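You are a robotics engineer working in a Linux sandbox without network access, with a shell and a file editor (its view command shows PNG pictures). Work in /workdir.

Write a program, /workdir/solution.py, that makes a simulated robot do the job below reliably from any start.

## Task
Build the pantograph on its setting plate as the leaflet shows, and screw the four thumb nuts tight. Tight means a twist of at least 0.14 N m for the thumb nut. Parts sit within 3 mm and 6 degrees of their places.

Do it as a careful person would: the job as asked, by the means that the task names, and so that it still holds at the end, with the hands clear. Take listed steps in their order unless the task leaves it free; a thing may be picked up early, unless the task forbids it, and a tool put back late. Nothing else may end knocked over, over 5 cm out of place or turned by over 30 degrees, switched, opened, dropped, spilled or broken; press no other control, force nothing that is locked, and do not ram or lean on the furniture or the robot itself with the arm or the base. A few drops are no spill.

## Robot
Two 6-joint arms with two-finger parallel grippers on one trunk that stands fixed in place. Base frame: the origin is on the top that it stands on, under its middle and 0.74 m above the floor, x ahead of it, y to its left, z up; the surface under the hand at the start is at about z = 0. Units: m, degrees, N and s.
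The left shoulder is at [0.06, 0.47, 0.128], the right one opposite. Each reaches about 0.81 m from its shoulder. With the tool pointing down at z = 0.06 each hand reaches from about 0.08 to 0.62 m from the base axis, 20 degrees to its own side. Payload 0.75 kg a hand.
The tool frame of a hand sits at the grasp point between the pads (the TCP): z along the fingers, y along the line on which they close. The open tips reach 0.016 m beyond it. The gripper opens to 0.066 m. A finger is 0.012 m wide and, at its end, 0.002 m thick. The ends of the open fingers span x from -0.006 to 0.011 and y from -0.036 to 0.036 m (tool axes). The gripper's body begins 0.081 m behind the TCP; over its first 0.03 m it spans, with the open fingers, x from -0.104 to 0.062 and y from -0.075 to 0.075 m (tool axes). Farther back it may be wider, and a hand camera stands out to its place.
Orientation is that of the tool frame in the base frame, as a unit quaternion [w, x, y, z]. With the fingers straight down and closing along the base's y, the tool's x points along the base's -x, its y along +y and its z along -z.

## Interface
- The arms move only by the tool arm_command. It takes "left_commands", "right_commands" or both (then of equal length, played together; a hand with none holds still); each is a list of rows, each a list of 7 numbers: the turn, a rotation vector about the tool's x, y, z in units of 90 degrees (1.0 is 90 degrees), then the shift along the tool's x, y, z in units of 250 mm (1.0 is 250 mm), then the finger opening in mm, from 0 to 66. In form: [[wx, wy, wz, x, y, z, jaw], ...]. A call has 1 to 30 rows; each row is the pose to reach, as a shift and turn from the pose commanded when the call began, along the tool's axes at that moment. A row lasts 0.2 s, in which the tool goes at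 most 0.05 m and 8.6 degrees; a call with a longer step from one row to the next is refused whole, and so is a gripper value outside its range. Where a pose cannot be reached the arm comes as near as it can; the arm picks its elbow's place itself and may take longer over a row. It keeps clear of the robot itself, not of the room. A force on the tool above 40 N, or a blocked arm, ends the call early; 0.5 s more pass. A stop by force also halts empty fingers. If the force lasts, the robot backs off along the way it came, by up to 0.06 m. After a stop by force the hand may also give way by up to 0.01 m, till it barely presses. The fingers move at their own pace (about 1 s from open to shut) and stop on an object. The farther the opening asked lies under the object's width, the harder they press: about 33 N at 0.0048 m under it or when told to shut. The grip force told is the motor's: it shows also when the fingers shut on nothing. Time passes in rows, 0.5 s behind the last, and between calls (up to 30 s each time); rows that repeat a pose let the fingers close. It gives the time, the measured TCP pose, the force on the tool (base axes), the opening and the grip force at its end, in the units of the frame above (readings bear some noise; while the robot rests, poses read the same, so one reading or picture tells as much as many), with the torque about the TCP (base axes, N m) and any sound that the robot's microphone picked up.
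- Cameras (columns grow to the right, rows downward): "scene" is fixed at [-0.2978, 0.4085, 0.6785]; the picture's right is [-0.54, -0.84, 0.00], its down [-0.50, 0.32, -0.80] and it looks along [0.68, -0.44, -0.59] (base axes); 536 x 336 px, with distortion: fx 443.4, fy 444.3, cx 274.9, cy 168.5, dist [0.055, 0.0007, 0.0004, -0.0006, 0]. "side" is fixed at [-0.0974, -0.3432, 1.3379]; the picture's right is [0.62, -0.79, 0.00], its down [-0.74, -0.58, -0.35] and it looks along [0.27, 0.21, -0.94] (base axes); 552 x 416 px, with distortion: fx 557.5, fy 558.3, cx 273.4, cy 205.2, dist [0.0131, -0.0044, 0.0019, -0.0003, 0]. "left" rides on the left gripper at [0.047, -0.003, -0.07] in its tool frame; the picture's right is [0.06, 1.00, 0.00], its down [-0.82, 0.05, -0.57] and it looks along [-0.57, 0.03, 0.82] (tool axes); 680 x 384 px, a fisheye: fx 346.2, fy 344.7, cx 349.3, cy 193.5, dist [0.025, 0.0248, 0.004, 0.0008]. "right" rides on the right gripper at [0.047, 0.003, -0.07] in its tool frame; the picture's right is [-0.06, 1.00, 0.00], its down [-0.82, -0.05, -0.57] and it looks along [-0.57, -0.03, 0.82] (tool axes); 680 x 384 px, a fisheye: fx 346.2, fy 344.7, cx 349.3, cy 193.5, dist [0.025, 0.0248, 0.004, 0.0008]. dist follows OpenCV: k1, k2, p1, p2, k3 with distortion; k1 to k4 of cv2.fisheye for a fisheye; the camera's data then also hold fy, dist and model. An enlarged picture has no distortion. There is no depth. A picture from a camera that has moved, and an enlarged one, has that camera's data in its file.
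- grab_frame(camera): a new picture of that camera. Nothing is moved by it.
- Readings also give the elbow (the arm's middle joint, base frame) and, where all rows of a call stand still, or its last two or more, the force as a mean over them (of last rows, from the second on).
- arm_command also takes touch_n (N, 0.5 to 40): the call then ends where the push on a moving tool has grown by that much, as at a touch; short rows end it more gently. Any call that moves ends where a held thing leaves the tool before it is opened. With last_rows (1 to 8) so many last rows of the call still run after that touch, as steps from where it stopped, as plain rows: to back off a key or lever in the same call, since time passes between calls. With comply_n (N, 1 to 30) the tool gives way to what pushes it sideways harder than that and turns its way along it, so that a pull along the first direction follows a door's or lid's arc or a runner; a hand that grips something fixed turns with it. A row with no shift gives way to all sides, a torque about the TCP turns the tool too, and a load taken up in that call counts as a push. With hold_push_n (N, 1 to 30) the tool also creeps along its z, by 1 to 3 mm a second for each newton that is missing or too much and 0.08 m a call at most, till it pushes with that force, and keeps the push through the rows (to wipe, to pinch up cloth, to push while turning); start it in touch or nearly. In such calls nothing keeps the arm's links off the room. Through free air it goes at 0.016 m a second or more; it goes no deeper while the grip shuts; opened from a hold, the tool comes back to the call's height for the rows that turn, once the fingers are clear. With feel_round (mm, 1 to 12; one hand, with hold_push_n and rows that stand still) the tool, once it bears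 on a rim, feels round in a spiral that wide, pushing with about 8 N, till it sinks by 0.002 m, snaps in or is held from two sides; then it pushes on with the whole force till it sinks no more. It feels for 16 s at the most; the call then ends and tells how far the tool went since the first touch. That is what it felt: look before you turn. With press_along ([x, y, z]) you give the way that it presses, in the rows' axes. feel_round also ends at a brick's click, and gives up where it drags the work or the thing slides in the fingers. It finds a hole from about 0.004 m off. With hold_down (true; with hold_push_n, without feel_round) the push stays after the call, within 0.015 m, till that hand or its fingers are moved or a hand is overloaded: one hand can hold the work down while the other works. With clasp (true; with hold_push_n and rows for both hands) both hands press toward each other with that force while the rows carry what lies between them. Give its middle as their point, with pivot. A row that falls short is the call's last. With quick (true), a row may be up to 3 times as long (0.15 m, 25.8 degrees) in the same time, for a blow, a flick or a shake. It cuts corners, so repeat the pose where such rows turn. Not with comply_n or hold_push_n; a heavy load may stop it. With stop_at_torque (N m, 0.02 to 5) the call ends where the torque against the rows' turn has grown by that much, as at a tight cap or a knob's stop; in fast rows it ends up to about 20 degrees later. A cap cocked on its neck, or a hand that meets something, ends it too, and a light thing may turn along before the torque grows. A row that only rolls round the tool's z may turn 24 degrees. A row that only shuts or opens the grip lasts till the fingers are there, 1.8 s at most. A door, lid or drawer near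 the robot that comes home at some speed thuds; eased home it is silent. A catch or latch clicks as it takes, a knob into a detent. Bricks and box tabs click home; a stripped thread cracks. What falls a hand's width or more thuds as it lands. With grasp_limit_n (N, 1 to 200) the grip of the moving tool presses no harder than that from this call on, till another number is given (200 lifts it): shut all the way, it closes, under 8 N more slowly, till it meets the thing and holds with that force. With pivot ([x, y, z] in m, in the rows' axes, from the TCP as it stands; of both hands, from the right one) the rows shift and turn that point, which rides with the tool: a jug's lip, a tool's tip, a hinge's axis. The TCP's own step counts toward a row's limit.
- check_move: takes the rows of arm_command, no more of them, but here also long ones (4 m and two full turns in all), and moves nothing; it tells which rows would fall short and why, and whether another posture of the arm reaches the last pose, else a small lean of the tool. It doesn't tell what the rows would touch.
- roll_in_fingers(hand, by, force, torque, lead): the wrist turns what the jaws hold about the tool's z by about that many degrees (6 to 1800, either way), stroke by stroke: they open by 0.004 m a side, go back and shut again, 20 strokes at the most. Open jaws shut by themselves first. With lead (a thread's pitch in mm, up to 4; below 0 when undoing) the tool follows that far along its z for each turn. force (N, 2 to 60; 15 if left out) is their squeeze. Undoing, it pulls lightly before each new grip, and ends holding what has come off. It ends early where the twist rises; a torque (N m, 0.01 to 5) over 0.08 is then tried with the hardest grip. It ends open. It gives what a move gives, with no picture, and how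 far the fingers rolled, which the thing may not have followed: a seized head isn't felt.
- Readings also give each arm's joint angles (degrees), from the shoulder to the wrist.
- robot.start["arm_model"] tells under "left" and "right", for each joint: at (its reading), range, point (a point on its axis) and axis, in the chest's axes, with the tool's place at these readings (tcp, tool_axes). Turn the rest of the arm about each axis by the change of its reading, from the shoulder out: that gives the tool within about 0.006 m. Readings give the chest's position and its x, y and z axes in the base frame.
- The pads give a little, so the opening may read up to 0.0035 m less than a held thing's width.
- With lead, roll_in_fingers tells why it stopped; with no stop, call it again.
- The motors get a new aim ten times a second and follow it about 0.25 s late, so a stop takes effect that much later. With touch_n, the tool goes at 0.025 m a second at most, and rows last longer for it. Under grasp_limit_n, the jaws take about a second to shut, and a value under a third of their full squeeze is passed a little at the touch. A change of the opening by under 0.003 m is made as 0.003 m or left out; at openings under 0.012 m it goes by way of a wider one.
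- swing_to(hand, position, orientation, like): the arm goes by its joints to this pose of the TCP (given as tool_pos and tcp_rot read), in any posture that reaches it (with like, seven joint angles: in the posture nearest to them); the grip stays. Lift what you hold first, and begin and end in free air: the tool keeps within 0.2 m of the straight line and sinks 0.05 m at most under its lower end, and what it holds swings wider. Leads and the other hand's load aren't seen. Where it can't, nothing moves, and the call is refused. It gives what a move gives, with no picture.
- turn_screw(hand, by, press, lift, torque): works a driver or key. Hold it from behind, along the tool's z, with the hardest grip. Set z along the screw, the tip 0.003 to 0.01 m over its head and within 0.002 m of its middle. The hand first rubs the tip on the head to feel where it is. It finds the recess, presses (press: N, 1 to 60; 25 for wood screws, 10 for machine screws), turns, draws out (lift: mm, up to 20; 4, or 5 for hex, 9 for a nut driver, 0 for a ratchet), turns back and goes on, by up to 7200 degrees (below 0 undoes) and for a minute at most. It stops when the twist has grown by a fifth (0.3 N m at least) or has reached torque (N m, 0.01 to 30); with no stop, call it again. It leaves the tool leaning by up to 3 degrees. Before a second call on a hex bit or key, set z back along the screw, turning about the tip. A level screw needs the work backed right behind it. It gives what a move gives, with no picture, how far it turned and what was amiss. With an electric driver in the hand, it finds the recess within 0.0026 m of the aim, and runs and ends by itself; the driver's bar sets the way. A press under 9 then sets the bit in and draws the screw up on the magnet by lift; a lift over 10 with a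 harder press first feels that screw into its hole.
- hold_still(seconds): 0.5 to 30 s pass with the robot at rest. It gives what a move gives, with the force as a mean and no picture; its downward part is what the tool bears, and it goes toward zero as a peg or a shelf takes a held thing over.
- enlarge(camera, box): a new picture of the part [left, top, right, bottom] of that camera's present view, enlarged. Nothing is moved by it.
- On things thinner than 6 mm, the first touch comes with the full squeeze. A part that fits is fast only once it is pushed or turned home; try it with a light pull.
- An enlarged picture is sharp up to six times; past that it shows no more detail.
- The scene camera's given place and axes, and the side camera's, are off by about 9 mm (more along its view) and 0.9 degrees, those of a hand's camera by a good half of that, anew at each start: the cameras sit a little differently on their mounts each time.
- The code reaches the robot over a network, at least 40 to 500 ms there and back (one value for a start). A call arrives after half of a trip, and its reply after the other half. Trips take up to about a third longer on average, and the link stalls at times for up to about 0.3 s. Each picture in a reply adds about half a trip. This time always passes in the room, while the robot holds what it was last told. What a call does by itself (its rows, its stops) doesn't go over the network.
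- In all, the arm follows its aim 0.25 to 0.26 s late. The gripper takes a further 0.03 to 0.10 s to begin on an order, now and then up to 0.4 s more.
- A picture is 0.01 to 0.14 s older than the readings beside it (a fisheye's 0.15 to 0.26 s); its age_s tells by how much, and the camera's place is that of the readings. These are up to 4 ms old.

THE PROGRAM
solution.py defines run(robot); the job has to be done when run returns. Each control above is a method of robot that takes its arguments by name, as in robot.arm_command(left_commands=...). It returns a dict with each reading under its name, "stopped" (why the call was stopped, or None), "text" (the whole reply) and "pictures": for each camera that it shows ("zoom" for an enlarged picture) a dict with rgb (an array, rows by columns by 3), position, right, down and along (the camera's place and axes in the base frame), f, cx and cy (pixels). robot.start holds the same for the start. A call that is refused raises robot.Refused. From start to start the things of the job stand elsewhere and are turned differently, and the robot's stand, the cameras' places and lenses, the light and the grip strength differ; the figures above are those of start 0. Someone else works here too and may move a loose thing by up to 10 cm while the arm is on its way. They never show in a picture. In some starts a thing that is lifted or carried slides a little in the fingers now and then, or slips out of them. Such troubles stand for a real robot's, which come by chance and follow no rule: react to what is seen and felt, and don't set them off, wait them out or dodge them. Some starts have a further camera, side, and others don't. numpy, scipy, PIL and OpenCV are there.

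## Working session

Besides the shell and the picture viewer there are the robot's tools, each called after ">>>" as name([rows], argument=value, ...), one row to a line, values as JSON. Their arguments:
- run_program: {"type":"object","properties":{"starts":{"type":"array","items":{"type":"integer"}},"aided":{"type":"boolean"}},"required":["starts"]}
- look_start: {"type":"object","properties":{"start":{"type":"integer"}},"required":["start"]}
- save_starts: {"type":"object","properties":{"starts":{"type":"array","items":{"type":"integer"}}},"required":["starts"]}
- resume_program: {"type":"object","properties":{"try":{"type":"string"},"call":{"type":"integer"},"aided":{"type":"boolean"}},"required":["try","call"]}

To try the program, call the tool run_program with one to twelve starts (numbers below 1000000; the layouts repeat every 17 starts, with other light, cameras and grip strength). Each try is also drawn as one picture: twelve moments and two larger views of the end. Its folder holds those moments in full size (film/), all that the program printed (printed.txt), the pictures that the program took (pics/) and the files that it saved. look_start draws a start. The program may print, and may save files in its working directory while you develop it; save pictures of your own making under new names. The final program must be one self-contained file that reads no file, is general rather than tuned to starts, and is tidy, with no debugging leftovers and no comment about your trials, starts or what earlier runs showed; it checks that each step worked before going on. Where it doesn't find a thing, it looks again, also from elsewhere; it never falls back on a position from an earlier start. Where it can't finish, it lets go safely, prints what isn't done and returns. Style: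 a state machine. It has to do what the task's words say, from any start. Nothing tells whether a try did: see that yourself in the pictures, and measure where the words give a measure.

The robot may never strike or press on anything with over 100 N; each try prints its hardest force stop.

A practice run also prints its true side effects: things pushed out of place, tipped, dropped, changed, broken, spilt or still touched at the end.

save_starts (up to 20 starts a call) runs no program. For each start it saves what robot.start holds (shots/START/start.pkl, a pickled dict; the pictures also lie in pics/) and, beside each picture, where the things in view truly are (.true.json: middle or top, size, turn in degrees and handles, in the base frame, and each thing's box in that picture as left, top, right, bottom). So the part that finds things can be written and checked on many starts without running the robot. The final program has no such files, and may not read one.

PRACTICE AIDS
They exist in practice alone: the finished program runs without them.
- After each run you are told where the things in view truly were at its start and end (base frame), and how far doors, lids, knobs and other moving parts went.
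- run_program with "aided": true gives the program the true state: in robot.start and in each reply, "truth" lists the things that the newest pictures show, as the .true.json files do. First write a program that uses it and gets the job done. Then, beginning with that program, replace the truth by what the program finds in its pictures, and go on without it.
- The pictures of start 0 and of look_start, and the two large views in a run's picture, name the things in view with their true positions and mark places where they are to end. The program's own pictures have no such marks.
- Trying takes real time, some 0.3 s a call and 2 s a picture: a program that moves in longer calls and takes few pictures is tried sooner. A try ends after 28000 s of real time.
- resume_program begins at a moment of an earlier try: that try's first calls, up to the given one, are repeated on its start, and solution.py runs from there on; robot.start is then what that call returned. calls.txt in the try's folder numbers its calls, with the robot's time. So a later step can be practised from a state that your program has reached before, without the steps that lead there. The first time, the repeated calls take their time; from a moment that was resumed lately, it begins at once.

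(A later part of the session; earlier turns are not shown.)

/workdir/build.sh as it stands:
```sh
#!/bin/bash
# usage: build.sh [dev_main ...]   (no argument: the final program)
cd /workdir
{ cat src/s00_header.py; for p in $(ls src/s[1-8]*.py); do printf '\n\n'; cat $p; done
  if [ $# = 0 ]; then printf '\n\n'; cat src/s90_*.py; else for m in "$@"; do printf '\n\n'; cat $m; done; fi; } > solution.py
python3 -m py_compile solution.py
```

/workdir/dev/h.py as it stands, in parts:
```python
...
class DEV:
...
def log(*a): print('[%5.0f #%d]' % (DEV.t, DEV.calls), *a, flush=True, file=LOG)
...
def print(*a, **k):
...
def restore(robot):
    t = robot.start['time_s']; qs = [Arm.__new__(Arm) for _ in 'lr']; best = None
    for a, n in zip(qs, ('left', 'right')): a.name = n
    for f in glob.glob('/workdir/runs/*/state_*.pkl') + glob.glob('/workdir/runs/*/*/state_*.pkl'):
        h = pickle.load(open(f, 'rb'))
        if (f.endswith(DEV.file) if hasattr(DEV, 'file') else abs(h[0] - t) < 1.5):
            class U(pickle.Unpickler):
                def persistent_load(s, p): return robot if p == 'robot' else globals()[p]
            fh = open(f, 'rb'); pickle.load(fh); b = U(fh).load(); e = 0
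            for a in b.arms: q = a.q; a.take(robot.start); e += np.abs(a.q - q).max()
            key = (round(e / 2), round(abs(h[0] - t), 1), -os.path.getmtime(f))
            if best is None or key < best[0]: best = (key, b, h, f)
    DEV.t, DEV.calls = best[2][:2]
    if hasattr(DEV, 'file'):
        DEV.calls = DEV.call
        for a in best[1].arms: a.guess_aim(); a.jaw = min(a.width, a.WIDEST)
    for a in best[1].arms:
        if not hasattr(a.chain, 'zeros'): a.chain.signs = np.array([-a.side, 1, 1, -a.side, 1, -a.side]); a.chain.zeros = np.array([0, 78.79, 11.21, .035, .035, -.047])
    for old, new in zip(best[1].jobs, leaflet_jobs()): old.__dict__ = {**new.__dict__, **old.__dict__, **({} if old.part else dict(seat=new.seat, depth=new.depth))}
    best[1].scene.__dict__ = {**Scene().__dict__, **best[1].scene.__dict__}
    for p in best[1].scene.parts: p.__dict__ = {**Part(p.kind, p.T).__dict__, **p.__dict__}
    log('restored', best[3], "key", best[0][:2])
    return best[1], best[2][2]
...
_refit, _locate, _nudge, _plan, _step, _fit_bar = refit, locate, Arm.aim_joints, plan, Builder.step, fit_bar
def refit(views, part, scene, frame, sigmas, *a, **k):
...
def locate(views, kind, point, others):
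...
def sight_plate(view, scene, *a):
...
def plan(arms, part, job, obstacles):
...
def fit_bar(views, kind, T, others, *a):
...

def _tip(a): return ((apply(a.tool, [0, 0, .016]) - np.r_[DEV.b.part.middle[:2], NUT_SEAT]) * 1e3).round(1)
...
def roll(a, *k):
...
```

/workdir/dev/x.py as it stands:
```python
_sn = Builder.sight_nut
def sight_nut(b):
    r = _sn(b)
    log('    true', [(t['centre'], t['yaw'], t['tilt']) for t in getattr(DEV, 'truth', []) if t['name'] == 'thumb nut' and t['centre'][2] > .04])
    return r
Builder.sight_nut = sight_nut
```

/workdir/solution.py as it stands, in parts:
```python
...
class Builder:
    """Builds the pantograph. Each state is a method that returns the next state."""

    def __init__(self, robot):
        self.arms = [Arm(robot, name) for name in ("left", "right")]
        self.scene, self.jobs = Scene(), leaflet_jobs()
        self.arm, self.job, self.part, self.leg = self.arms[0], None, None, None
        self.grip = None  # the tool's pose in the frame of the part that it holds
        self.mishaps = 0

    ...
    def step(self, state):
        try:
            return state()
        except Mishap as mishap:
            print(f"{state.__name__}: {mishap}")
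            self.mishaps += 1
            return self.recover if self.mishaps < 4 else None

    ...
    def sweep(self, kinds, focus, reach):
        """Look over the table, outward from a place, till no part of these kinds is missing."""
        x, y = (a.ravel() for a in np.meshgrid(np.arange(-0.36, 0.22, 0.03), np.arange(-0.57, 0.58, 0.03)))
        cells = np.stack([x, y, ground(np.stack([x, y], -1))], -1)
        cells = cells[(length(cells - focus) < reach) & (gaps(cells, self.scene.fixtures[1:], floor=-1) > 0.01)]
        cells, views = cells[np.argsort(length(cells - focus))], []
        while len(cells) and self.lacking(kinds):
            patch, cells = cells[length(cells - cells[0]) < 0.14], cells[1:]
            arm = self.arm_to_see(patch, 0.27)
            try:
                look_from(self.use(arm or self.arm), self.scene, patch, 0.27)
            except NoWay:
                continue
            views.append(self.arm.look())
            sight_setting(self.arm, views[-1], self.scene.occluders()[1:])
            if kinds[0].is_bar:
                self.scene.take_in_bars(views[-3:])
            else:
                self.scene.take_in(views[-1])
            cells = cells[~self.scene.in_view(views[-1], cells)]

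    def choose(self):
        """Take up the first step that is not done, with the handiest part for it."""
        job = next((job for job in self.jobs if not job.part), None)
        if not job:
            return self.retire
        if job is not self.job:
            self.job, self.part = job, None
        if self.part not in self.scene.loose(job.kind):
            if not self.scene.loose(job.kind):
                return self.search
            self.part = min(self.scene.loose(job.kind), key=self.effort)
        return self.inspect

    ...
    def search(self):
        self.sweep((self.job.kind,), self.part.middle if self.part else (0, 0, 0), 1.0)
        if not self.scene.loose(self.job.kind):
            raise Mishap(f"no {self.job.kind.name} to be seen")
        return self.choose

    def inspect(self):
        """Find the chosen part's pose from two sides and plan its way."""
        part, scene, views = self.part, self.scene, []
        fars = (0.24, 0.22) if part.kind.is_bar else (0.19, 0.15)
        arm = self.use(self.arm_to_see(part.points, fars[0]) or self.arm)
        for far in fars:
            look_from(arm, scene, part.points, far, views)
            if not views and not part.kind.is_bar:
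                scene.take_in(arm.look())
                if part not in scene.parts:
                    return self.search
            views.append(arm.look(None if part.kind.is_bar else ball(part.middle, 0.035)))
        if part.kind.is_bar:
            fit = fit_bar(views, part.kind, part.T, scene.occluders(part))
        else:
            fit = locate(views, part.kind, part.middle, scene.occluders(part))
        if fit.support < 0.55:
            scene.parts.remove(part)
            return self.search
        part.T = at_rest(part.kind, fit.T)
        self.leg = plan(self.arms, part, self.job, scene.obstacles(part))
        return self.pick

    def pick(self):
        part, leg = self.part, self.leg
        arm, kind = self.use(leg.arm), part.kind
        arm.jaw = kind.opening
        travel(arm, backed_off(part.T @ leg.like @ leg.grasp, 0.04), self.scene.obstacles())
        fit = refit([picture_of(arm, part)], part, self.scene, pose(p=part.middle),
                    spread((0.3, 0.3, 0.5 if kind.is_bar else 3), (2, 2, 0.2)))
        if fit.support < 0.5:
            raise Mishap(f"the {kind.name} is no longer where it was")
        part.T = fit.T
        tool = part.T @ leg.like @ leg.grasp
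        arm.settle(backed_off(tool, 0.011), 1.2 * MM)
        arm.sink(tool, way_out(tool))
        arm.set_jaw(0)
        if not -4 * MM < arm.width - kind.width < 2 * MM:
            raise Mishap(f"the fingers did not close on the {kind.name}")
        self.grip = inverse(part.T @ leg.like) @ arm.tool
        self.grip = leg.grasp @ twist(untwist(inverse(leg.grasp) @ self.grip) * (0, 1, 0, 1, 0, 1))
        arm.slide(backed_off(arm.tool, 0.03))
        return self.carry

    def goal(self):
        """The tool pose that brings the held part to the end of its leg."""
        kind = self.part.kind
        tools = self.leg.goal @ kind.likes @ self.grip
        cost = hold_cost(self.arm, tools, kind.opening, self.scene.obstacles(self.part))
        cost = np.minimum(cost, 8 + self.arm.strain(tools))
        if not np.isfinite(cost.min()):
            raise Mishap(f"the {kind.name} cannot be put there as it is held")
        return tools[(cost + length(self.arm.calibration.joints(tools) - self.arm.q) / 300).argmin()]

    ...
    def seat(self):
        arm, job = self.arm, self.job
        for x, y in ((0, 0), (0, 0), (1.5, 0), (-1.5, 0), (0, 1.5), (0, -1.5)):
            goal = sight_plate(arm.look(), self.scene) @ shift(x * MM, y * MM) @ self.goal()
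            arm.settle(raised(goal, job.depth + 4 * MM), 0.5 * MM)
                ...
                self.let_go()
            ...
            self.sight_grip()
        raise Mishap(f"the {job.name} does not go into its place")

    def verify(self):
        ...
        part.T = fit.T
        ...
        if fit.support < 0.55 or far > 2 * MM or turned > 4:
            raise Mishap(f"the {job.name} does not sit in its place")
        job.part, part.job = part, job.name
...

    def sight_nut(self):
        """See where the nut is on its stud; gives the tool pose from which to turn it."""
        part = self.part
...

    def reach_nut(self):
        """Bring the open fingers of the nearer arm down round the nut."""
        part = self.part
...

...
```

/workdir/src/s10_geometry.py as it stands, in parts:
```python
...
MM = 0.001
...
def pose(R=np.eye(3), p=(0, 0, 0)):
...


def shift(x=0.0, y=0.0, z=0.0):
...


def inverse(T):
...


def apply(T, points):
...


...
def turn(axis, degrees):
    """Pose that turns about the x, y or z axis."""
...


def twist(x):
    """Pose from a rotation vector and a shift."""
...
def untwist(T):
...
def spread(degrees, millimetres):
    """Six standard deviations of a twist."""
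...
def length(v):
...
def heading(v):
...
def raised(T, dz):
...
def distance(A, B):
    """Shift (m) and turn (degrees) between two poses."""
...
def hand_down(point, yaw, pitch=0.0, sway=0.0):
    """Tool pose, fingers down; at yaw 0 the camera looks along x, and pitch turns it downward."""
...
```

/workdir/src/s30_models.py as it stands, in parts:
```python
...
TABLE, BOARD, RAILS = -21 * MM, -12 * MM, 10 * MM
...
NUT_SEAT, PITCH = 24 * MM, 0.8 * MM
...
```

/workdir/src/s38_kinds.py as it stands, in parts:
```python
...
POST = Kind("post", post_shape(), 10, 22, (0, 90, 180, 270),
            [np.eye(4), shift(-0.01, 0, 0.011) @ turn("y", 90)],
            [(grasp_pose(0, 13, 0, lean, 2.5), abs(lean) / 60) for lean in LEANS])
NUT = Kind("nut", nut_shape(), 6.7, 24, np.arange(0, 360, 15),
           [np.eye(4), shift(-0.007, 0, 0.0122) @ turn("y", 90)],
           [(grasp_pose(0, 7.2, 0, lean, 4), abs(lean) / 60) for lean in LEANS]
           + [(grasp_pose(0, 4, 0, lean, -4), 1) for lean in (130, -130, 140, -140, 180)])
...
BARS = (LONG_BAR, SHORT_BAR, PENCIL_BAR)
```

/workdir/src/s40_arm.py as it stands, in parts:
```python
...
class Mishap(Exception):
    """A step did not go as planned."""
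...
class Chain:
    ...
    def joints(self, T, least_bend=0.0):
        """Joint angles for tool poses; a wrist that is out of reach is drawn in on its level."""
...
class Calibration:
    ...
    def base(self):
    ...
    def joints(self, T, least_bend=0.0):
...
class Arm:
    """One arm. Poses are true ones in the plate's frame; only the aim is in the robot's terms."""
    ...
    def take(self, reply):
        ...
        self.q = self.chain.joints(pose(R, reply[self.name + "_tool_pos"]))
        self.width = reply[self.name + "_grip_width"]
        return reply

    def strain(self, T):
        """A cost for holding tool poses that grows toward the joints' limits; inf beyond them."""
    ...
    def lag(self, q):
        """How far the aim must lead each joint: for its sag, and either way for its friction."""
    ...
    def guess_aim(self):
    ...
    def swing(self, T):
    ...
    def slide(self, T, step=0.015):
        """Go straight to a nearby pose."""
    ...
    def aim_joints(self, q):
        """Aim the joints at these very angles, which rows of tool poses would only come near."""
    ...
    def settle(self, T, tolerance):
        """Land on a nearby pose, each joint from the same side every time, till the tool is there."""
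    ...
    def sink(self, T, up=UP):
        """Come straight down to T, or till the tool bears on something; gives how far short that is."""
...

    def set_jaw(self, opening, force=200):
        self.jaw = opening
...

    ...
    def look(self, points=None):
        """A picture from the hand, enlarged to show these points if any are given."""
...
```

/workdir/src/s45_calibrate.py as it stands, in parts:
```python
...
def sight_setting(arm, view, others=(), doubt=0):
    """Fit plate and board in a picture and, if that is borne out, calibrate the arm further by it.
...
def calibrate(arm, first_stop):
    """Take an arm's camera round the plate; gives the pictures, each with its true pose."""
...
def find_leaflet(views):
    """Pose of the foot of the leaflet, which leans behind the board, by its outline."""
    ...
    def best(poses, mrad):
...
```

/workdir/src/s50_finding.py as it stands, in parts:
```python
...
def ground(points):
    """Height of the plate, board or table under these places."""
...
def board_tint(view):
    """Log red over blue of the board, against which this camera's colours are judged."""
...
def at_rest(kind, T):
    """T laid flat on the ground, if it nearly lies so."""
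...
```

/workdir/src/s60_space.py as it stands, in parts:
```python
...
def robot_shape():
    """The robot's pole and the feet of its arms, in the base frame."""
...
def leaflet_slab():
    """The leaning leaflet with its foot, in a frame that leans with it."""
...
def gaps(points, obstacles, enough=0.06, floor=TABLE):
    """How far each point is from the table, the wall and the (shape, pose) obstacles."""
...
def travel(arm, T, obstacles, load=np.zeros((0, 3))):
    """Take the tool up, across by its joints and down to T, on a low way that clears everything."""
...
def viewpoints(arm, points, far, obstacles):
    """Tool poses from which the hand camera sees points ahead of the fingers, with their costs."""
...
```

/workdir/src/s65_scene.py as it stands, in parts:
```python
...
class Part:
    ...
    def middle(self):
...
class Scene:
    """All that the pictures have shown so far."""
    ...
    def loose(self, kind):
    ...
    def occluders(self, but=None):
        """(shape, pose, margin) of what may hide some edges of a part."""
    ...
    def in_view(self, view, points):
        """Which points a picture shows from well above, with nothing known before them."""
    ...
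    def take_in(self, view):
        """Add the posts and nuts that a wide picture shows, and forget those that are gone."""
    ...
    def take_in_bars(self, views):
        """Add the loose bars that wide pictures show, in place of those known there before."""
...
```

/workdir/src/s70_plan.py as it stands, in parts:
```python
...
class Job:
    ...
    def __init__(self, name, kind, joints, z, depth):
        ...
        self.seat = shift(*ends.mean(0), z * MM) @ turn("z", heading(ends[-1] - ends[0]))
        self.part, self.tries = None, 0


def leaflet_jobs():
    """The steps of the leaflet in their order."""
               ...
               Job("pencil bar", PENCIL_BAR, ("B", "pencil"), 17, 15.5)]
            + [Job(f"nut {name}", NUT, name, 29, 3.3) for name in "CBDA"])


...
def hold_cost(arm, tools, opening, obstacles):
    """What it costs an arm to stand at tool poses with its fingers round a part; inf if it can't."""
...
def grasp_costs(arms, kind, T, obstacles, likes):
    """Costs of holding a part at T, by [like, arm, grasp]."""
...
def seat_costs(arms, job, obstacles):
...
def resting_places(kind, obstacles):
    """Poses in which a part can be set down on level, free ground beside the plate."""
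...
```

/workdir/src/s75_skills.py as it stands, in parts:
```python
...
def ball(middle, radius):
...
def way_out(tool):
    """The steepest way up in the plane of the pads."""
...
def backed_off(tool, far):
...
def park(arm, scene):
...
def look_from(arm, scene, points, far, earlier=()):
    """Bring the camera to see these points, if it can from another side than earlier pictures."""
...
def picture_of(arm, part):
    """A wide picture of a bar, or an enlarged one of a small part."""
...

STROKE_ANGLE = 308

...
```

```bash
cd /workdir; ./lg 030 200 | tail -n +121 | grep -v "true \|run_down nut" | grep -n "" | sed -n '1,200p' | grep -v "refit nut sup 0.[89]. n 93" | cut -d: -f2- | cut -c1-170
```

```text
[ 925 #598] locate nut sup 0.78 n 186 at [ 26.68 -383.57 -5.03] tilt 2.4 gap 0.0
[ 925 #598] plan nut D right part [ 26.68 -383.57 -12. ] [ -0. -0. -44.32] lean 0 FINAL
[ 925 #598] pick nut D right w 65.1
[ 936 #605] settle 1.8,0.1,2.1 0.3,0.0,0.6 j2 109 rot [ 0.3 -0.3 -0.03] F [0.6, 1.0, 4.1]
[ 939 #609] sink -0.4,0.5,7.8 -0.1,0.0,5.1 0.5,0.2,1.2 0.4,0.2,-0.2 j2 109 rot [ 0.41 -0.16 -0.13] F [0.7, 0.3, 3.6]
[ 942 #611] carry nut D right w 23.1
[ 946 #613] refit nut sup 0.96 n 66 moved [ 0.16 0.44 -0.04] [0.1 0.42 0.02]
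[ 946 #613] seat nut D right w 23.1
[ 946 #614] plate at seat [-0.69 0.21 0.34] [ 0.1 0. -0.19]
[ 949 #618] settle 0.5,-0.2,2.6 0.3,-0.2,0.8 j2 43 rot [ 0.08 -0. -0.2 ] F [0.4, 1.8, 2.7]
[ 951 #620] sink 0.2,-0.1,3.9 -0.0,-0.2,0.5 j2 44 rot [ 0.02 0.09 -0.04] F [1.0, 2.6, 3.6]
[ 954 #622] reach_nut nut D right w 36.0
[ 965 #629] settle 0.9,-0.5,2.2 0.6,-0.1,0.8 j2 42 rot [ 0.2 -0.08 0.15] F [0.9, 2.4, 2.8]
[ 969 #634] sink 0.5,-0.5,13.3 0.6,0.3,10.0 0.6,0.3,6.4 0.7,0.3,2.2 0.5,0.2,0.4 j2 44 rot [ 0.14 -0.22 0.17] F [0.0, 1.8, 4.4]
[ 977 #638] roll [ 0.1 -0.4 3.6] -> [-1.7 1.1 4. ] by 308 w 23.4 21.9 g 11.9 Mz -0.04 0.02 
[ 990 #644] roll [-0.5 -0.3 4.5] -> [-0.7 -0.4 4.7] by 307 w 23.1 22.2 g 13.4 Mz -0.02 -0.01 
[ 1004 #650] roll [-0.2 0.6 5.1] -> [-1. 0.9 7. ] by 308 w 23.1 22.5 g 12.5 Mz 0.03 0.01 
[ 1018 #656] roll [-0.6 -0.4 4.9] -> [-0.8 0.4 5.2] by 307 w 23.7 23.4 g 12.8 Mz 0.05 0.02 
[ 1025 #660] reach_nut nut D right w 35.4
[ 1030 #666] settle 0.7,-0.2,2.1 0.3,-0.0,1.6 j2 41 rot [ 0.16 0.03 -0.11] F [1.0, 2.1, 3.8]
[ 1034 #671] sink 0.5,0.2,13.0 0.4,-0.1,9.5 0.2,0.1,6.8 0.2,0.4,2.9 0.3,0.4,-0.0 j2 43 rot [ 0.16 0.03 -0.09] F [-0.1, 2.1, 4.8]
[ 1042 #675] roll [0.4 0.8 3.5] -> [-0.6 0.5 3.7] by 308 w 23.7 23.7 g 12.3 Mz 0.01 0.03 
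[ 1056 #681] roll [-0.2 -0.3 3.3] -> [-0.2 0.3 3.8] by 308 w 22.5 21.9 g 12.7 Mz 0.0 0.02 
[ 1069 #687] roll [-0.2 0.6 3.9] -> [-0.8 0.2 3.8] by 308 w 22.5 22.2 g 12.2 Mz 0.0 0.07 
[ 1080 #693] roll [-0.4 -0.1 3.8] -> [ 2.2 -0.4 4.4] by 55 MET w 23.1 22.2 g 11.9 Mz 0.01 -0.03 
[ 1084 #696] tighten nut D right w 36.3
[ 1089 #699] roll [0.1 0.3 4.7] -> [-0.2 0.3 5.6] by 13 MET w 21.6 21.6 g 26.4 Mz 0.01 0.06 
[ 1093 #703] verify nut D right w 35.7
[ 1095 #705] plate at seat [-0.2 0.59 0.31] [ 0.01 -0.05 0.01]
[ 1100 #708] plate at seat [-0.69 0.29 0.21] [ 0.17 -0.08 -0.25]
[ 1100 #708] refit nut sup 0.75 n 186 moved [ 0.49 -0.09 0.81] [1.12 1.67 0. ]
[ 1100 #708] choose nut D right w 65.7
[ 1100 #708] inspect nut A right w 65.7
[ 1110 #714] locate nut sup 0.75 n 176 at [-203.3 -268.49 -13.34] tilt 2.8 gap 0.6
[ 1110 #714] plan nut A right part [-203.3 -268.49 -21. ] [ -0. 0. -51.29] lean 20 FINAL
[ 1110 #714] pick nut A right w 65.7
[ 1116 #720] settle 0.4,1.9,1.7 0.0,0.5,1.1 j2 132 rot [ 0.02 -0.11 -0.35] F [-0.1, 1.0, 4.1]
[ 1119 #724] sink -1.2,0.4,7.9 -1.6,-0.1,4.6 -1.5,0.4,1.2 -1.5,0.7,-1.2 j2 133 rot [0.26 0.28 0.06] F [-1.8, 1.6, 5.0]
[ 1121 #726] carry nut A right w 23.1
[ 1128 #729] refit nut sup 1.00 n 66 moved [ 0.37 0.39 -0.09] [ 0.05 -0.37 -0.05]
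[ 1128 #729] seat nut A right w 23.1
[ 1128 #730] plate at seat [-0.44 -0.12 0.24] [ 0.04 -0. -0.07]
[ 1132 #734] settle 0.3,-0.5,1.5 0.1,-0.1,1.1 j2 24 rot [ 0.17 -0.14 0.06] F [1.0, 1.1, 3.2]
[ 1133 #736] sink 0.2,-0.4,2.4 -0.2,-0.2,0.2 j2 25 rot [-0.06 -0.14 -0.05] F [2.1, 5.6, 4.5]
[ 1136 #738] reach_nut nut A right w 36.0
[ 1153 #747] settle 0.3,-1.1,2.7 0.3,-0.0,0.8 j2 77 rot [ 0.03 -0.04 0.06] F [1.3, -1.1, 3.8]
[ 1157 #752] sink 0.2,-0.2,13.3 -0.0,-0.1,9.1 -0.1,0.1,6.0 0.0,0.2,3.0 -0.1,0.2,0.3 j2 79 rot [-0.12 -0.07 0.02] F [0.8, -1.9, 3.4]
[ 1166 #756] roll [ 0.1 -0.2 3.7] -> [0.2 0.1 3.6] by 307 w 23.4 23.4 g 12.3 Mz -0.06 0.0 
[ 1182 #762] roll [ 0.4 -0.3 3.7] -> [0.8 0. 3.5] by 307 w 21.9 21.9 g 12.9 Mz -0.03 -0.03 
[ 1196 #768] roll [0.8 0.2 3.4] -> [0.6 0.2 3.1] by 308 w 22.5 22.2 g 12.0 Mz 0.04 0.02 
[ 1211 #774] roll [0.2 0.3 3.1] -> [0.4 0.2 3.1] by 307 w 23.4 23.4 g 11.7 Mz -0.03 0.0 
[ 1225 #780] roll [0.5 0. 3.4] -> [0.3 0.1 3.2] by 307 w 23.7 23.7 g 12.2 Mz -0.04 0.03 
[ 1239 #786] roll [0.1 0.3 3.2] -> [ 0.1 -0.2 3.1] by 307 w 23.7 23.7 g 11.6 Mz -0.02 -0.02 
[ 1255 #792] roll [-0. 0.1 3.1] -> [0.3 0.1 3.3] by 307 w 22.2 22.2 g 12.5 Mz -0.08 0.06 
[ 1267 #798] PRINT run_down: the left arm stopped: stopped in row 8 (left hand): the held thing left the tool; the commanded pose is now the measured one
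[ 1267 #798] recover nut A left w 0.0
[ 1271 #800] choose nut A left w 36.0
[ 1271 #800] inspect nut A left w 36.0
[ 1276 #805] locate nut sup 0.90 n 186 at [ 4.88 73.68 30.9 ] tilt 0.4 gap 24.2
[ 1276 #805] plan nut A left part [ 4.84 73.66 24.2 ] [ -0.46 0.04 -119.18] lean 0 FINAL
[ 1276 #805] pick nut A left w 65.1
[ 1283 #808] refit nut sup 0.77 n 93 moved [ 0.24 -0.58 0.07] [ 0. -0.01 -0. ]
[ 1285 #810] settle 0.2,-0.9,3.0 j2 76 rot [-0.19 -0.29 0.06] F [0.0, -1.2, 4.0]
[ 1288 #814] sink 0.4,-0.6,10.2 0.2,-0.6,6.4 0.0,-0.6,2.9 0.0,-0.1,-0.2 j2 77 rot [-0.12 -0.21 0.11] F [1.0, -1.2, 4.1]
[ 1291 #816] carry nut A left w 23.1
[ 1292 #818] refit nut sup 0.98 n 66 moved [-0.01 0.34 0.14] [-0.12 6.06 0.01]
[ 1292 #818] seat nut A left w 23.1
[ 1292 #819] plate at seat [ 4.65 -1.51 -0.14] [-0.02 0.01 -1.09]
[ 1296 #823] settle 0.8,0.2,1.7 0.2,-0.1,1.0 j2 83 rot [ 0.05 -0.04 -0.07] F [0.1, -1.4, 2.9]
[ 1298 #826] sink -0.1,0.3,5.2 0.6,-0.6,3.8 1.0,-0.9,3.5 j2 84 rot [-0.52 -0.38 -0.21] F [0.8, -0.5, 16.2]
[ 1299 #828] refit nut sup 0.97 n 67 moved [-0.01 0.05 0.16] [-0.25 5.08 0.04]
[ 1299 #829] plate at seat [ 4.19 -1.47 -0.2 ] [-0.01 0.02 -1.19]
[ 1301 #831] settle -0.1,-0.2,1.7 j2 88 rot [ 0.12 -0.14 -0.08] F [0.5, -1.0, 3.5]
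[ 1305 #836] sink 0.1,-0.6,5.7 0.5,-0.4,4.1 1.0,-0.6,1.4 1.3,-0.9,1.3 1.4,-1.0,0.9 j2 89 rot [-0.52 -0.29 0.3 ] F [1.0, 0.7, 13.5]
[ 1308 #838] reach_nut nut A left w 36.0
[ 1316 #841] refit nut sup 0.47 n 93 moved [-0.78 -0.69 -0.15] [ 0.16 -0.17 0. ]
[ 1316 #841] PRINT reach_nut: the nut is not on its stud
[ 1316 #841] recover nut A left w 36.0
[ 1318 #843] choose nut A left w 36.0
[ 1318 #843] inspect nut A left w 36.0
[ 1326 #849] locate nut sup 0.92 n 186 at [ 4.38 73.75 32.36] tilt 2.3 gap 25.4
[ 1326 #849] plan nut A left part [ 4.18 73.57 25.67] [ -2.77 -1.16 -141.56] lean 2 FINAL
[ 1326 #849] pick nut A left w 65.1
[ 1331 #853] settle -0.2,-0.2,2.5 j2 77 rot [-0.24 -0.32 -0.32] F [0.6, -1.5, 3.2]
[ 1334 #857] sink 0.4,-0.1,10.0 0.4,0.1,6.8 0.8,-0.4,3.2 0.5,0.1,-0.2 j2 78 rot [-0.28 -0.43 -0.17] F [0.9, -0.9, 4.2]
[ 1337 #859] carry nut A left w 21.6
[ 1338 #861] refit nut sup 0.98 n 64 moved [-2.02 0.38 1.59] [-0.2 8.62 0.03]
[ 1338 #861] seat nut A left w 21.6
[ 1338 #862] plate at seat [ 3.54 -0.77 -0.2 ] [-0.04 0.01 -0.87]
[ 1340 #864] settle 0.2,0.2,2.4 j2 86 rot [ 0.06 -0.21 -0.22] F [1.6, -1.3, 4.1]
[ 1343 #867] sink 0.2,-0.1,5.8 0.4,-0.5,4.1 1.2,-1.3,4.0 j2 87 rot [-0.42 -0.59 -0.08] F [0.0, -0.1, 10.0]
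[ 1344 #869] refit nut sup 0.94 n 65 moved [-0.03 0.03 0.23] [-0.13 4.57 0.02]
[ 1344 #870] plate at seat [ 3.11 -0.98 -0.14] [-0.1 0. -0.83]
[ 1348 #874] settle 0.4,-0.4,2.2 -0.1,-0.2,1.5 j2 91 rot [-0. -0.08 -0.17] F [0.0, -0.4, 3.6]
[ 1351 #878] sink -0.1,0.0,5.4 0.8,-0.7,2.6 1.2,-1.2,2.4 1.4,-2.1,2.0 j2 92 rot [-0.63 -0.51 -0.13] F [-0.8, 0.3, 12.4]
[ 1352 #880] refit nut sup 0.97 n 65 moved [-0.05 -0.02 0.25] [-0.06 4.97 0.02]
[ 1352 #881] plate at seat [ 3.24 -0.87 -0.21] [-0.05 0.01 -0.79]
[ 1356 #885] settle -0.4,-0.4,1.8 0.2,-0.1,1.2 j2 95 rot [-0.14 0.04 0. ] F [0.2, -0.7, 4.5]
[ 1359 #889] sink 0.2,0.0,5.5 0.7,-0.6,3.9 1.5,-1.6,2.4 1.9,-2.1,2.3 j2 96 rot [-0.89 -0.6 0.01] F [-0.5, 0.4, 12.3]
[ 1360 #891] refit nut sup 1.00 n 65 moved [-0.08 -0. 0.18] [ 0. 3.77 -0. ]
[ 1360 #892] plate at seat [ 3.22 -0.97 0.24] [-0.11 -0.02 -0.75]
[ 1362 #894] settle -0.4,0.1,1.8 j2 99 rot [ 0.09 -0.05 -0.04] F [1.0, -1.7, 2.6]
[ 1365 #898] sink 0.1,-0.2,5.9 0.5,-0.5,3.6 1.3,-1.4,1.8 1.9,-2.3,1.8 j2 100 rot [-0.62 -0.56 0.21] F [-0.8, -0.1, 11.1]
[ 1367 #900] refit nut sup 1.00 n 65 moved [-0.03 -0. 0.12] [ 0. 2.31 -0. ]
[ 1367 #901] plate at seat [ 3.67 -1.05 0.16] [-0.01 0.14 -0.73]
[ 1370 #905] settle -0.5,-0.2,1.4 -0.1,-0.3,0.3 j2 101 rot [ 0.21 0.04 -0.12] F [0.7, -1.9, 3.6]
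[ 1373 #908] sink 0.3,-0.5,4.8 0.6,-0.9,3.7 1.6,-1.8,3.6 j2 102 rot [-0.62 -0.71 -0.05] F [-0.5, 1.5, 12.4]
[ 1374 #910] refit nut sup 1.00 n 65 moved [ 0.12 -0.01 -0.03] [-0.14 3.38 0.07]
[ 1374 #911] plate at seat [ 3.21 -1.63 0.45] [-0.08 0.12 -0.8 ]
[ 1378 #915] settle -0.7,-0.1,0.9 -0.3,-0.1,0.3 j2 104 rot [-0.07 -0.15 0.02] F [0.6, -1.2, 2.6]
[ 1380 #918] sink 0.1,-0.2,4.4 0.7,-0.9,3.0 1.0,-1.5,3.0 j2 104 rot [-0.45 -0.35 0.09] F [-1.2, 1.2, 10.0]
[ 1381 #920] refit nut sup 0.97 n 65 moved [-0. -0.01 0.05] [-0.13 2.54 0.07]
[ 1381 #920] PRINT seat: the nut A does not go into its place
[ 1381 #920] recover nut A left w 21.6
[ 1381 #920] end; cpu 30
```

```bash
cd /workdir
python3 - <<'EOF'
s=open('src/s40_arm.py').read()
s=s.replace('''        self.width = reply[self.name + "_grip_width"]
''','''        self.width = reply[self.name + "_grip_width"]
        self.twist = -R[:, 2] @ reply[self.name + "_torque"]
''')
s=s.replace('''    def set_jaw(self, opening, force=200):''','''    def holds(self, kind):
        return -4.5 * MM < self.width - kind.width < 2.5 * MM

    def set_jaw(self, opening, force=200):''')
open('src/s40_arm.py','w').write(s)

s=open('src/s70_plan.py').read()
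s=s.replace('NUT, name, 29, 3.3)','NUT, name, 28.75, 3.5)')
s=s.replace("        self.part, self.tries = None, 0\n","        self.part, self.done = None, False\n")
open('src/s70_plan.py','w').write(s)

s=open('src/s75_skills.py').read()
s=s[:s.index('STROKE_ANGLE = 308')]+'''# ---------------------------------------------------------------- turning nuts

STROKE_ANGLE = 308
TIGHT = 0.27  # N m as read: well over the 0.14 that is asked, since the wrist's friction is in it


def turning_pose(arm, nut):
    """Tool pose at the start of a stroke: tips just over the bar, no more lean than the reach needs."""
    point = np.r_[nut.middle[:2], NUT_SEAT + 8.5 * MM]
    tools = (hand_down(point, heading(point - arm.shoulder), -np.arange(0, 12, 0.5))
             @ shift(z=-11 * MM) @ turn("z", -STROKE_ANGLE / 2))
    bent = arm.calibration.joints(tools)[:, 2] > 19
    return tools[bent.argmax() if bent.any() else -1]


def grip_nut(arm, force):
    arm.set_jaw(0, force)
    if not arm.holds(NUT):
        raise Mishap("the fingers did not close on the nut")


def release_nut(arm, stance):
    arm.aim_joints(np.r_[stance[:5], arm.q[5]])
    arm.set_jaw(NUT.opening)


def draw_tight(arm, stance):
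    """Turn a gripped nut in small steps; gives whether it came tight before it began to slip."""
    place, angle = arm.tool[:2, 3], arm.q[5]
    while angle < STROKE_ANGLE / 2 and length(arm.tool[:2, 3] - place) < 2.5 * MM and arm.holds(NUT):
        angle += np.clip((TIGHT - arm.twist) / 0.02, 2.5, 12)
        arm.aim_joints(np.r_[stance[:5], angle])
        if arm.twist > TIGHT:
            return True
    return False
'''
open('src/s75_skills.py','w').write(s)
EOF
cat > src/s90_main.py <<'EOF'
# ---------------------------------------------------------------- the state machine

class Builder:
    """Builds the pantograph. Each state is a method that returns the next state."""

    PATIENCE = 70  # states that one step of the leaflet may take

    def __init__(self, robot):
        self.robot = robot
        self.arms = [Arm(robot, name) for name in ("left", "right")]
        self.scene, self.jobs = Scene(), leaflet_jobs()
        self.arm, self.job, self.part, self.leg = self.arms[0], None, None, None
        self.grip = None  # the tool's pose in the frame of the part that it holds
        self.stance = None  # the joints' aim at the start of a stroke on a nut
        self.patience = self.PATIENCE

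    def run(self, state):
        while state and self.patience > -12:
            self.patience -= 1
            state = self.step(state)
        left = [job.name for job in self.jobs if not job.done]
        print("Not done: " + ", ".join(left) if left else "The pantograph is built and its nuts are tight.")

    def step(self, state):
        try:
            return state()
        except (Mishap, self.robot.Refused) as mishap:
            print(f"{state.__name__}: {mishap}")
            return self.recover

    def use(self, arm):
        if arm is not self.arm:
            park(self.arm, self.scene)
            self.arm = arm
        return arm

    def arm_to_see(self, points, far):
        costs = [viewpoints(arm, points, far, self.scene.obstacles())[1].min(initial=np.inf)
                 + (arm is not self.arm) for arm in self.arms]
        return self.arms[np.argmin(costs)] if np.isfinite(min(costs)) else None

    def find_plate(self):
        for arm in self.arms:
            arm.swing(arm.calibration.base() @ hand_down((0.30, arm.side * 0.50, 0.25), 0))
        views = []
        for arm in self.arms[::-1]:
            tour = calibrate(arm, np.eye(4))
            arm.tint = board_tint(tour[0])
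            views += tour[:4]
            if arm is not self.arm:
                park(arm, self.scene)
        self.scene.fixtures += [(robot_shape(), self.arm.calibration.base()),
                                (leaflet_slab(), find_leaflet(views) @ turn("y", 27))]
        return self.survey

    def survey(self):
        self.sweep(BARS, (0, 0.3, RAILS), 0.15)
        self.sweep((POST, NUT), (-0.06, -0.3, BOARD), 0.3)
        return self.choose

    def lacking(self, kinds):
        return [kind for kind in kinds if sum(part.kind is kind for part in self.scene.parts)
                < sum(job.kind is kind for job in self.jobs)]

    def sweep(self, kinds, focus, reach):
        """Look over the table, outward from a place, till no part of these kinds is missing."""
        x, y = (a.ravel() for a in np.meshgrid(np.arange(-0.36, 0.22, 0.03), np.arange(-0.57, 0.58, 0.03)))
        cells = np.stack([x, y, ground(np.stack([x, y], -1))], -1)
        cells = cells[(length(cells - focus) < reach) & (gaps(cells, self.scene.fixtures[1:], floor=-1) > 0.01)]
        cells, views = cells[np.argsort(length(cells - focus))], []
        while len(cells) and self.lacking(kinds):
            patch, cells = cells[length(cells - cells[0]) < 0.14], cells[1:]
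            arm = self.arm_to_see(patch, 0.27)
            try:
                look_from(self.use(arm or self.arm), self.scene, patch, 0.27)
            except NoWay:
                continue
            views.append(self.arm.look())
            sight_setting(self.arm, views[-1], self.scene.occluders()[1:])
            if kinds[0].is_bar:
                self.scene.take_in_bars(views[-3:])
            else:
                self.scene.take_in(views[-1])
            cells = cells[~self.scene.in_view(views[-1], cells)]

    def choose(self):
        """Take up the first step that is not done, with the handiest part for it."""
        job = next((job for job in self.jobs if not job.done), None)
        if job and job is not self.job:
            self.job, self.part, self.patience = job, None, self.PATIENCE
        if not job or self.patience < 0:
            return self.retire
        if job.part:
            return self.verify
        if self.part not in self.scene.loose(job.kind):
            if not self.scene.loose(job.kind):
                return self.search
            self.part = min(self.scene.loose(job.kind), key=self.effort)
        return self.inspect

    def effort(self, part):
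        obstacles = self.scene.obstacles(part)
        costs = grasp_costs(self.arms, part.kind, part.T, obstacles, part.kind.likes).min(0)
        direct = (costs + seat_costs(self.arms, self.job, obstacles).min(0)).min()
        return min(direct, 5 + costs.min(), 12) + 4 * part.failures + length(part.middle - self.job.seat[:3, 3])

    def search(self):
        self.sweep((self.job.kind,), self.part.middle if self.part else (0, 0, 0), 1.0)
        if not self.scene.loose(self.job.kind):
            self.scene.phantoms = []
            self.patience -= 20
            raise Mishap(f"no {self.job.kind.name} to be seen")
        return self.choose

    def inspect(self):
        """Find the chosen part's pose from two sides and plan its way."""
        part, scene, views = self.part, self.scene, []
        fars = (0.24, 0.22) if part.kind.is_bar else (0.19, 0.15)
        arm = self.use(self.arm_to_see(part.points, fars[0]) or self.arm)
        for far in fars:
            look_from(arm, scene, part.points, far, views)
            if not views and not part.kind.is_bar:
                scene.take_in(arm.look())
                if part not in scene.parts:
                    return self.search
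            views.append(arm.look(None if part.kind.is_bar else ball(part.middle, 0.035)))
        if part.kind.is_bar:
            fit = fit_bar(views, part.kind, part.T, scene.occluders(part))
        else:
            fit = locate(views, part.kind, part.middle, scene.occluders(part))
        if fit.support < 0.55:
            scene.parts.remove(part)
            scene.phantoms.append(part.middle)
            return self.search
        part.T = at_rest(part.kind, fit.T)
        self.leg = plan(self.arms, part, self.job, scene.obstacles(part))
        return self.pick

    def pick(self):
        part, leg = self.part, self.leg
        arm, kind = self.use(leg.arm), part.kind
        arm.jaw = kind.opening
        travel(arm, backed_off(part.T @ leg.like @ leg.grasp, 0.04), self.scene.obstacles())
        fit = refit([picture_of(arm, part)], part, self.scene, pose(p=part.middle),
                    spread((0.3, 0.3, 0.5 if kind.is_bar else 3), (2, 2, 0.2)))
        if fit.support < 0.5:
            raise Mishap(f"the {kind.name} is no longer where it was")
        part.T = fit.T
        tool = part.T @ leg.like @ leg.grasp
        arm.settle(backed_off(tool, 0.011), 1.2 * MM)
        if arm.sink(tool, way_out(tool)) > 3 * MM:
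            raise Mishap(f"the fingers do not get down beside the {kind.name}")
        arm.set_jaw(0)
        if not arm.holds(kind):
            raise Mishap(f"the fingers did not close on the {kind.name}")
        self.grip = inverse(part.T @ leg.like) @ arm.tool
        self.grip = leg.grasp @ twist(untwist(inverse(leg.grasp) @ self.grip) * (0, 1, 0, 1, 0, 1))
        arm.slide(backed_off(arm.tool, 0.03))
        return self.carry

    def goal(self):
        """The tool pose that brings the held part to the end of its leg."""
        kind = self.part.kind
        tools = self.leg.goal @ kind.likes @ self.grip
        cost = hold_cost(self.arm, tools, kind.opening, self.scene.obstacles(self.part))
        cost = np.minimum(cost, 8 + self.arm.strain(tools))
        if not np.isfinite(cost.min()):
            raise Mishap(f"the {kind.name} cannot be put there as it is held")
        return tools[(cost + length(self.arm.calibration.joints(tools) - self.arm.q) / 300).argmin()]

    def sight_grip(self):
        """See how the part sits in the fingers now; gives whether it was found there."""
        arm, part = self.arm, self.part
        part.T = arm.tool @ inverse(self.grip)
        if not arm.holds(part.kind):
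            raise Mishap(f"the {part.kind.name} is no longer in the fingers")
        view = picture_of(arm, part)
        sigmas = spread((0.3, 2, 0.3), (2, 0.3, 1)) if part.kind.is_bar else spread((0.7, 6, 0.7), (2, 0.3, 2))
        for wider in (1, 3):
            fit = refit([view], part, self.scene, arm.tool @ shift(z=0.011), sigmas * (1, wider, 1, wider, 1, wider))
            if fit.support > 0.55:
                part.T, self.grip = fit.T, inverse(fit.T) @ arm.tool
                return True
        return False

    def carry(self):
        depth = self.job.depth if self.leg.final else 0
        load = apply(inverse(self.grip), self.part.kind.points)
        travel(self.arm, raised(self.goal(), depth + 0.025), self.scene.obstacles(self.part), load)
        return self.seat if self.leg.final else self.set_down

    def set_down(self):
        self.sight_grip()
        self.arm.settle(raised(self.goal(), 8 * MM), 3 * MM)
        self.arm.sink(raised(self.goal(), -1 * MM))
        self.let_go()
        return self.choose

    def let_go(self):
        arm, part = self.arm, self.part
        part.T, self.grip = arm.tool @ inverse(self.grip), None
        arm.guess_aim()
        arm.set_jaw(part.kind.opening)
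        arm.slide(backed_off(arm.tool, 0.04))

    def seat(self):
        arm, job = self.arm, self.job
        for x, y in ((0, 0), (0, 0), (1.5, 0), (-1.5, 0), (0, 1.5), (0, -1.5)):
            if not self.sight_grip():
                raise Mishap(f"the {job.name} does not sit in the fingers as it should")
            goal = sight_plate(arm.look(), self.scene) @ shift(x * MM, y * MM) @ self.goal()
            arm.settle(raised(goal, job.depth + 4 * MM), 0.5 * MM)
            if arm.sink(goal) < max(job.depth - 2.5 * MM, job.depth / 2):
                self.let_go()
                return self.verify
            arm.slide(raised(goal, job.depth + 0.02))
        raise Mishap(f"the {job.name} does not go into its place")

    def verify(self):
        """Look at the part that was let go in its place; a nut may be anywhere along its thread."""
        part, job, views = self.part, self.job, []
        seats = job.seat @ part.kind.likes
        part.T = seat = raised(seats[distance(seats, part.T)[1].argmin()], -job.screwed)
        for far in (0.22, 0.22) if part.kind.is_bar else (0.15, 0.15):
            look_from(self.arm, self.scene, part.points, far, views)
            views.append(self.arm.look())
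            plate = sight_plate(views[-1], self.scene)
            views[-1].pose = inverse(plate) @ views[-1].pose
        fit = refit(views, part, self.scene, seat, spread(3, 2))
        part.T = plate @ fit.T
        far, turned = distance(seat, fit.T)
        if fit.support < 0.55 or far > 2 * MM or turned > 4:
            if not job.screwed:
                job.part = part.job = None
            job.tight = False
            raise Mishap(f"the {job.name} does not sit in its place")
        job.part, part.job = part, job.name
        job.done = job.kind is not NUT or job.tight
        return self.choose if job.done else self.reach_nut

    def sight_nut(self):
        """See where the nut is on its stud; gives the tool pose from which to turn it."""
        part = self.part
        part.T = shift(*part.T[:2, 3], self.job.seat[2, 3] - self.job.screwed)
        fit = refit([picture_of(self.arm, part)], part, self.scene, part.T, spread((1, 1, 0.1), (1.5, 1.5, 0.3)))
        if fit.support < 0.5:
            raise Mishap("the nut is not seen on its stud")
        part.T = fit.T
        return turning_pose(self.arm, part)

    def reach_nut(self):
        """Bring the open fingers of the nearer arm down round the nut."""
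        part = self.part
        arm = self.use(min(self.arms, key=lambda arm: max(length((part.middle - arm.shoulder)[:2]), 0.55)
                           + MM * (arm is not self.arm)))
        arm.jaw = NUT.opening
        travel(arm, raised(turning_pose(arm, part), 0.035), self.scene.obstacles())
        tool = self.sight_nut()
        arm.settle(raised(tool, 0.016), 0.6 * MM)
        arm.sink(tool)
        self.stance = arm.q + arm.lag(arm.q)[0]
        return self.run_down

    def centred(self):
        """Turn the open hand back for a stroke; gives whether it still stands true round the nut."""
        self.arm.aim_joints(self.stance)
        off = (self.arm.tool - self.sight_nut())[:3, 3]
        return length(off[:2]) < 1.8 * MM and abs(off[2]) < 1.8 * MM

    def run_down(self):
        """One long stroke, but no farther than the thread is surely free."""
        arm, job = self.arm, self.job
        free = (job.seat[2, 3] - job.screwed - NUT_SEAT) / PITCH * 360 - 40
        if free < 20:
            return self.tighten
        if not self.centred():
            return self.reach_nut
        grip_nut(arm, 20)
        met = arm.roll(min(free, STROKE_ANGLE), 14, 0.06)
        job.screwed += PITCH * (arm.q[5] - self.stance[5]) / 360
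        release_nut(arm, self.stance)
        return self.tighten if met else self.run_down

    def tighten(self):
        arm, job = self.arm, self.job
        if not self.centred():
            return self.reach_nut
        grip_nut(arm, 200)
        job.tight = draw_tight(arm, self.stance)
        job.screwed = min(job.screwed + PITCH * (arm.q[5] - self.stance[5]) / 360 + job.tight, job.seat[2, 3] - NUT_SEAT)
        release_nut(arm, self.stance)
        if not job.tight:
            return self.run_down
        arm.slide(raised(arm.tool, 0.04))
        return self.verify

    def recover(self):
        """After a mishap, get the hand clear and what it holds safely down."""
        arm, part, held = self.arm, self.part, self.grip is not None
        if len(self.scene.fixtures) == 1:
            return self.find_plate if self.patience > self.PATIENCE - 10 else None
        if held:
            part.T = arm.tool @ inverse(self.grip)
            if arm.width > 4 * MM:
                return self.put_away if self.leg.final else self.lower
            self.grip = None
            self.scene.parts.remove(part)
        arm.set_jaw(max(arm.jaw, part.kind.opening if part else 0))
        if arm.tool[2, 3] < 0.1:
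            arm.slide(backed_off(arm.tool, 0.04))
        return self.search if held else self.choose

    def put_away(self):
        """Choose free ground for a part that cannot go into its place as it is held."""
        arm, kind, obstacles = self.arm, self.part.kind, self.scene.obstacles(self.part)
        self.leg.final = False
        arm.slide(raised(arm.tool, 0.03))
        places = np.reshape(resting_places(kind, obstacles), (-1, 4, 4))
        costs = hold_cost(arm, places[:, None] @ kind.likes @ self.grip, kind.opening, obstacles).min(-1)
        if not np.isfinite(costs).any():
            return self.lower
        self.leg.goal = places[costs.argmin()]
        return self.carry

    def lower(self):
        """Set the held part down on whatever lies under it."""
        self.arm.sink(raised(self.arm.tool, TABLE + 0.016 - self.arm.tool[2, 3]))
        self.let_go()
        return self.choose

    def retire(self):
        park(self.arm, self.scene)


def run(robot):
    builder = Builder(robot)
    builder.run(builder.find_plate)
EOF
python3 - <<'EOF'
s=open('/workdir/dev/h.py').read()
s=s.replace("    log('restored',","""    best[1].robot = robot; best[1].__dict__.setdefault('patience', 70)
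    for j in best[1].jobs: j.done = j.done or (j.part is not None and j.kind is not NUT)
    log('restored',""")
s+='''
_draw_tight = draw_tight
def draw_tight(a, stance):
    out = []; t0 = _tip(a); j = a.q[5]
    def f(arm, q): _nudge(arm, q); out.append('%.0f:%.2f/%.1f' % (arm.q[5] - j, arm.twist, arm.width * 1e3))
    Arm.aim_joints = f
    try: r = _draw_tight(a, stance)
    finally: Arm.aim_joints = nudge; log('  draw', t0, '->', _tip(a), ' '.join(out))
    if r and getattr(DEV, 'hold', 0): log('  held', ['%.3f' % (a.take(a.robot.hold_still(seconds=0.5)) and a.twist) for _ in range(6)])
    return r
'''
open('/workdir/dev/h.py','w').write(s)
s=open('/workdir/src/s70_plan.py').read()
s=s.replace("        self.part, self.done = None, False\n","        self.part, self.done = None, False\n        self.screwed, self.tight = 0.0, False\n")
open('/workdir/src/s70_plan.py','w').write(s)
EOF
echo "DEV.hold = 1" >> dev/x.py; ./build.sh src/s90_main.py dev/h.py dev/x.py
```

```text
(no output)
```

>>> resume_program(try="024_start7", call=387, aided=true)

```text
start 7: the program ran to its end; ended at 1413 s after 531 calls; force stops 0; side effects: none; picture: runs/031_start7/film.png
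truly, at the start (base frame, m): long bar middle [0.33, 0.373, 0.035], turned 1.0 degrees; short bar middle [0.332, 0.278, 0.035], turned 1.0 degrees; pencil bar middle [0.319, 0.325, 0.043], turned 1.0 degrees; short bar middle [0.329, 0.421, 0.035], turned 1.0 degrees; joint post middle [0.196, -0.191, 0.028], turned -174.0 degrees; joint post middle [0.327, -0.332, 0.028], turned 170.0 degrees; joint post middle [0.478, -0.335, 0.028], turned 16.0 degrees; joint post middle [0.349, -0.188, 0.028], turned -154.0 degrees; thumb nut middle [0.25, -0.333, 0.015], turned 105.0 degrees; thumb nut middle [0.138, -0.23, 0.006], turned -76.0 degrees; thumb nut middle [0.369, -0.34, 0.015], turned -126.0 degrees; thumb nut middle [0.408, -0.158, 0.015], turned -178.0 degrees; setting plate middle [0.336, 0.043, 0.026], turned -89.0 degrees; pantograph board middle [0.336, 0.043, 0.016], turned -89.0 degrees; pantograph leaflet middle [0.611, 0.07, 0.133], turned -87.0 degrees
truly, at the end (base frame, m): long bar middle [0.334, 0.117, 0.035], turned -41.0 degrees; short bar middle [0.293, 0.079, 0.041], turned 43.0 degrees; pencil bar middle [0.337, -0.034, 0.05], turned -137.0 degrees; short bar middle [0.295, 0.003, 0.034], turned -41.0 degrees; joint post middle [0.337, -0.033, 0.034], turned -180.0 degrees; joint post middle [0.335, 0.117, 0.034], turned -91.0 degrees; joint post middle [0.253, 0.041, 0.034], turned 90.0 degrees; joint post middle [0.419, 0.043, 0.034], turned -91.0 degrees; thumb nut middle [0.337, -0.033, 0.051], turned 136.0 degrees; thumb nut middle [0.335, 0.117, 0.051], turned -26.0 degrees; thumb nut middle [0.253, 0.041, 0.051], turned -89.0 degrees; thumb nut middle [0.419, 0.043, 0.051], turned -152.0 degrees
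The pantograph is built and its nuts are tight.
```

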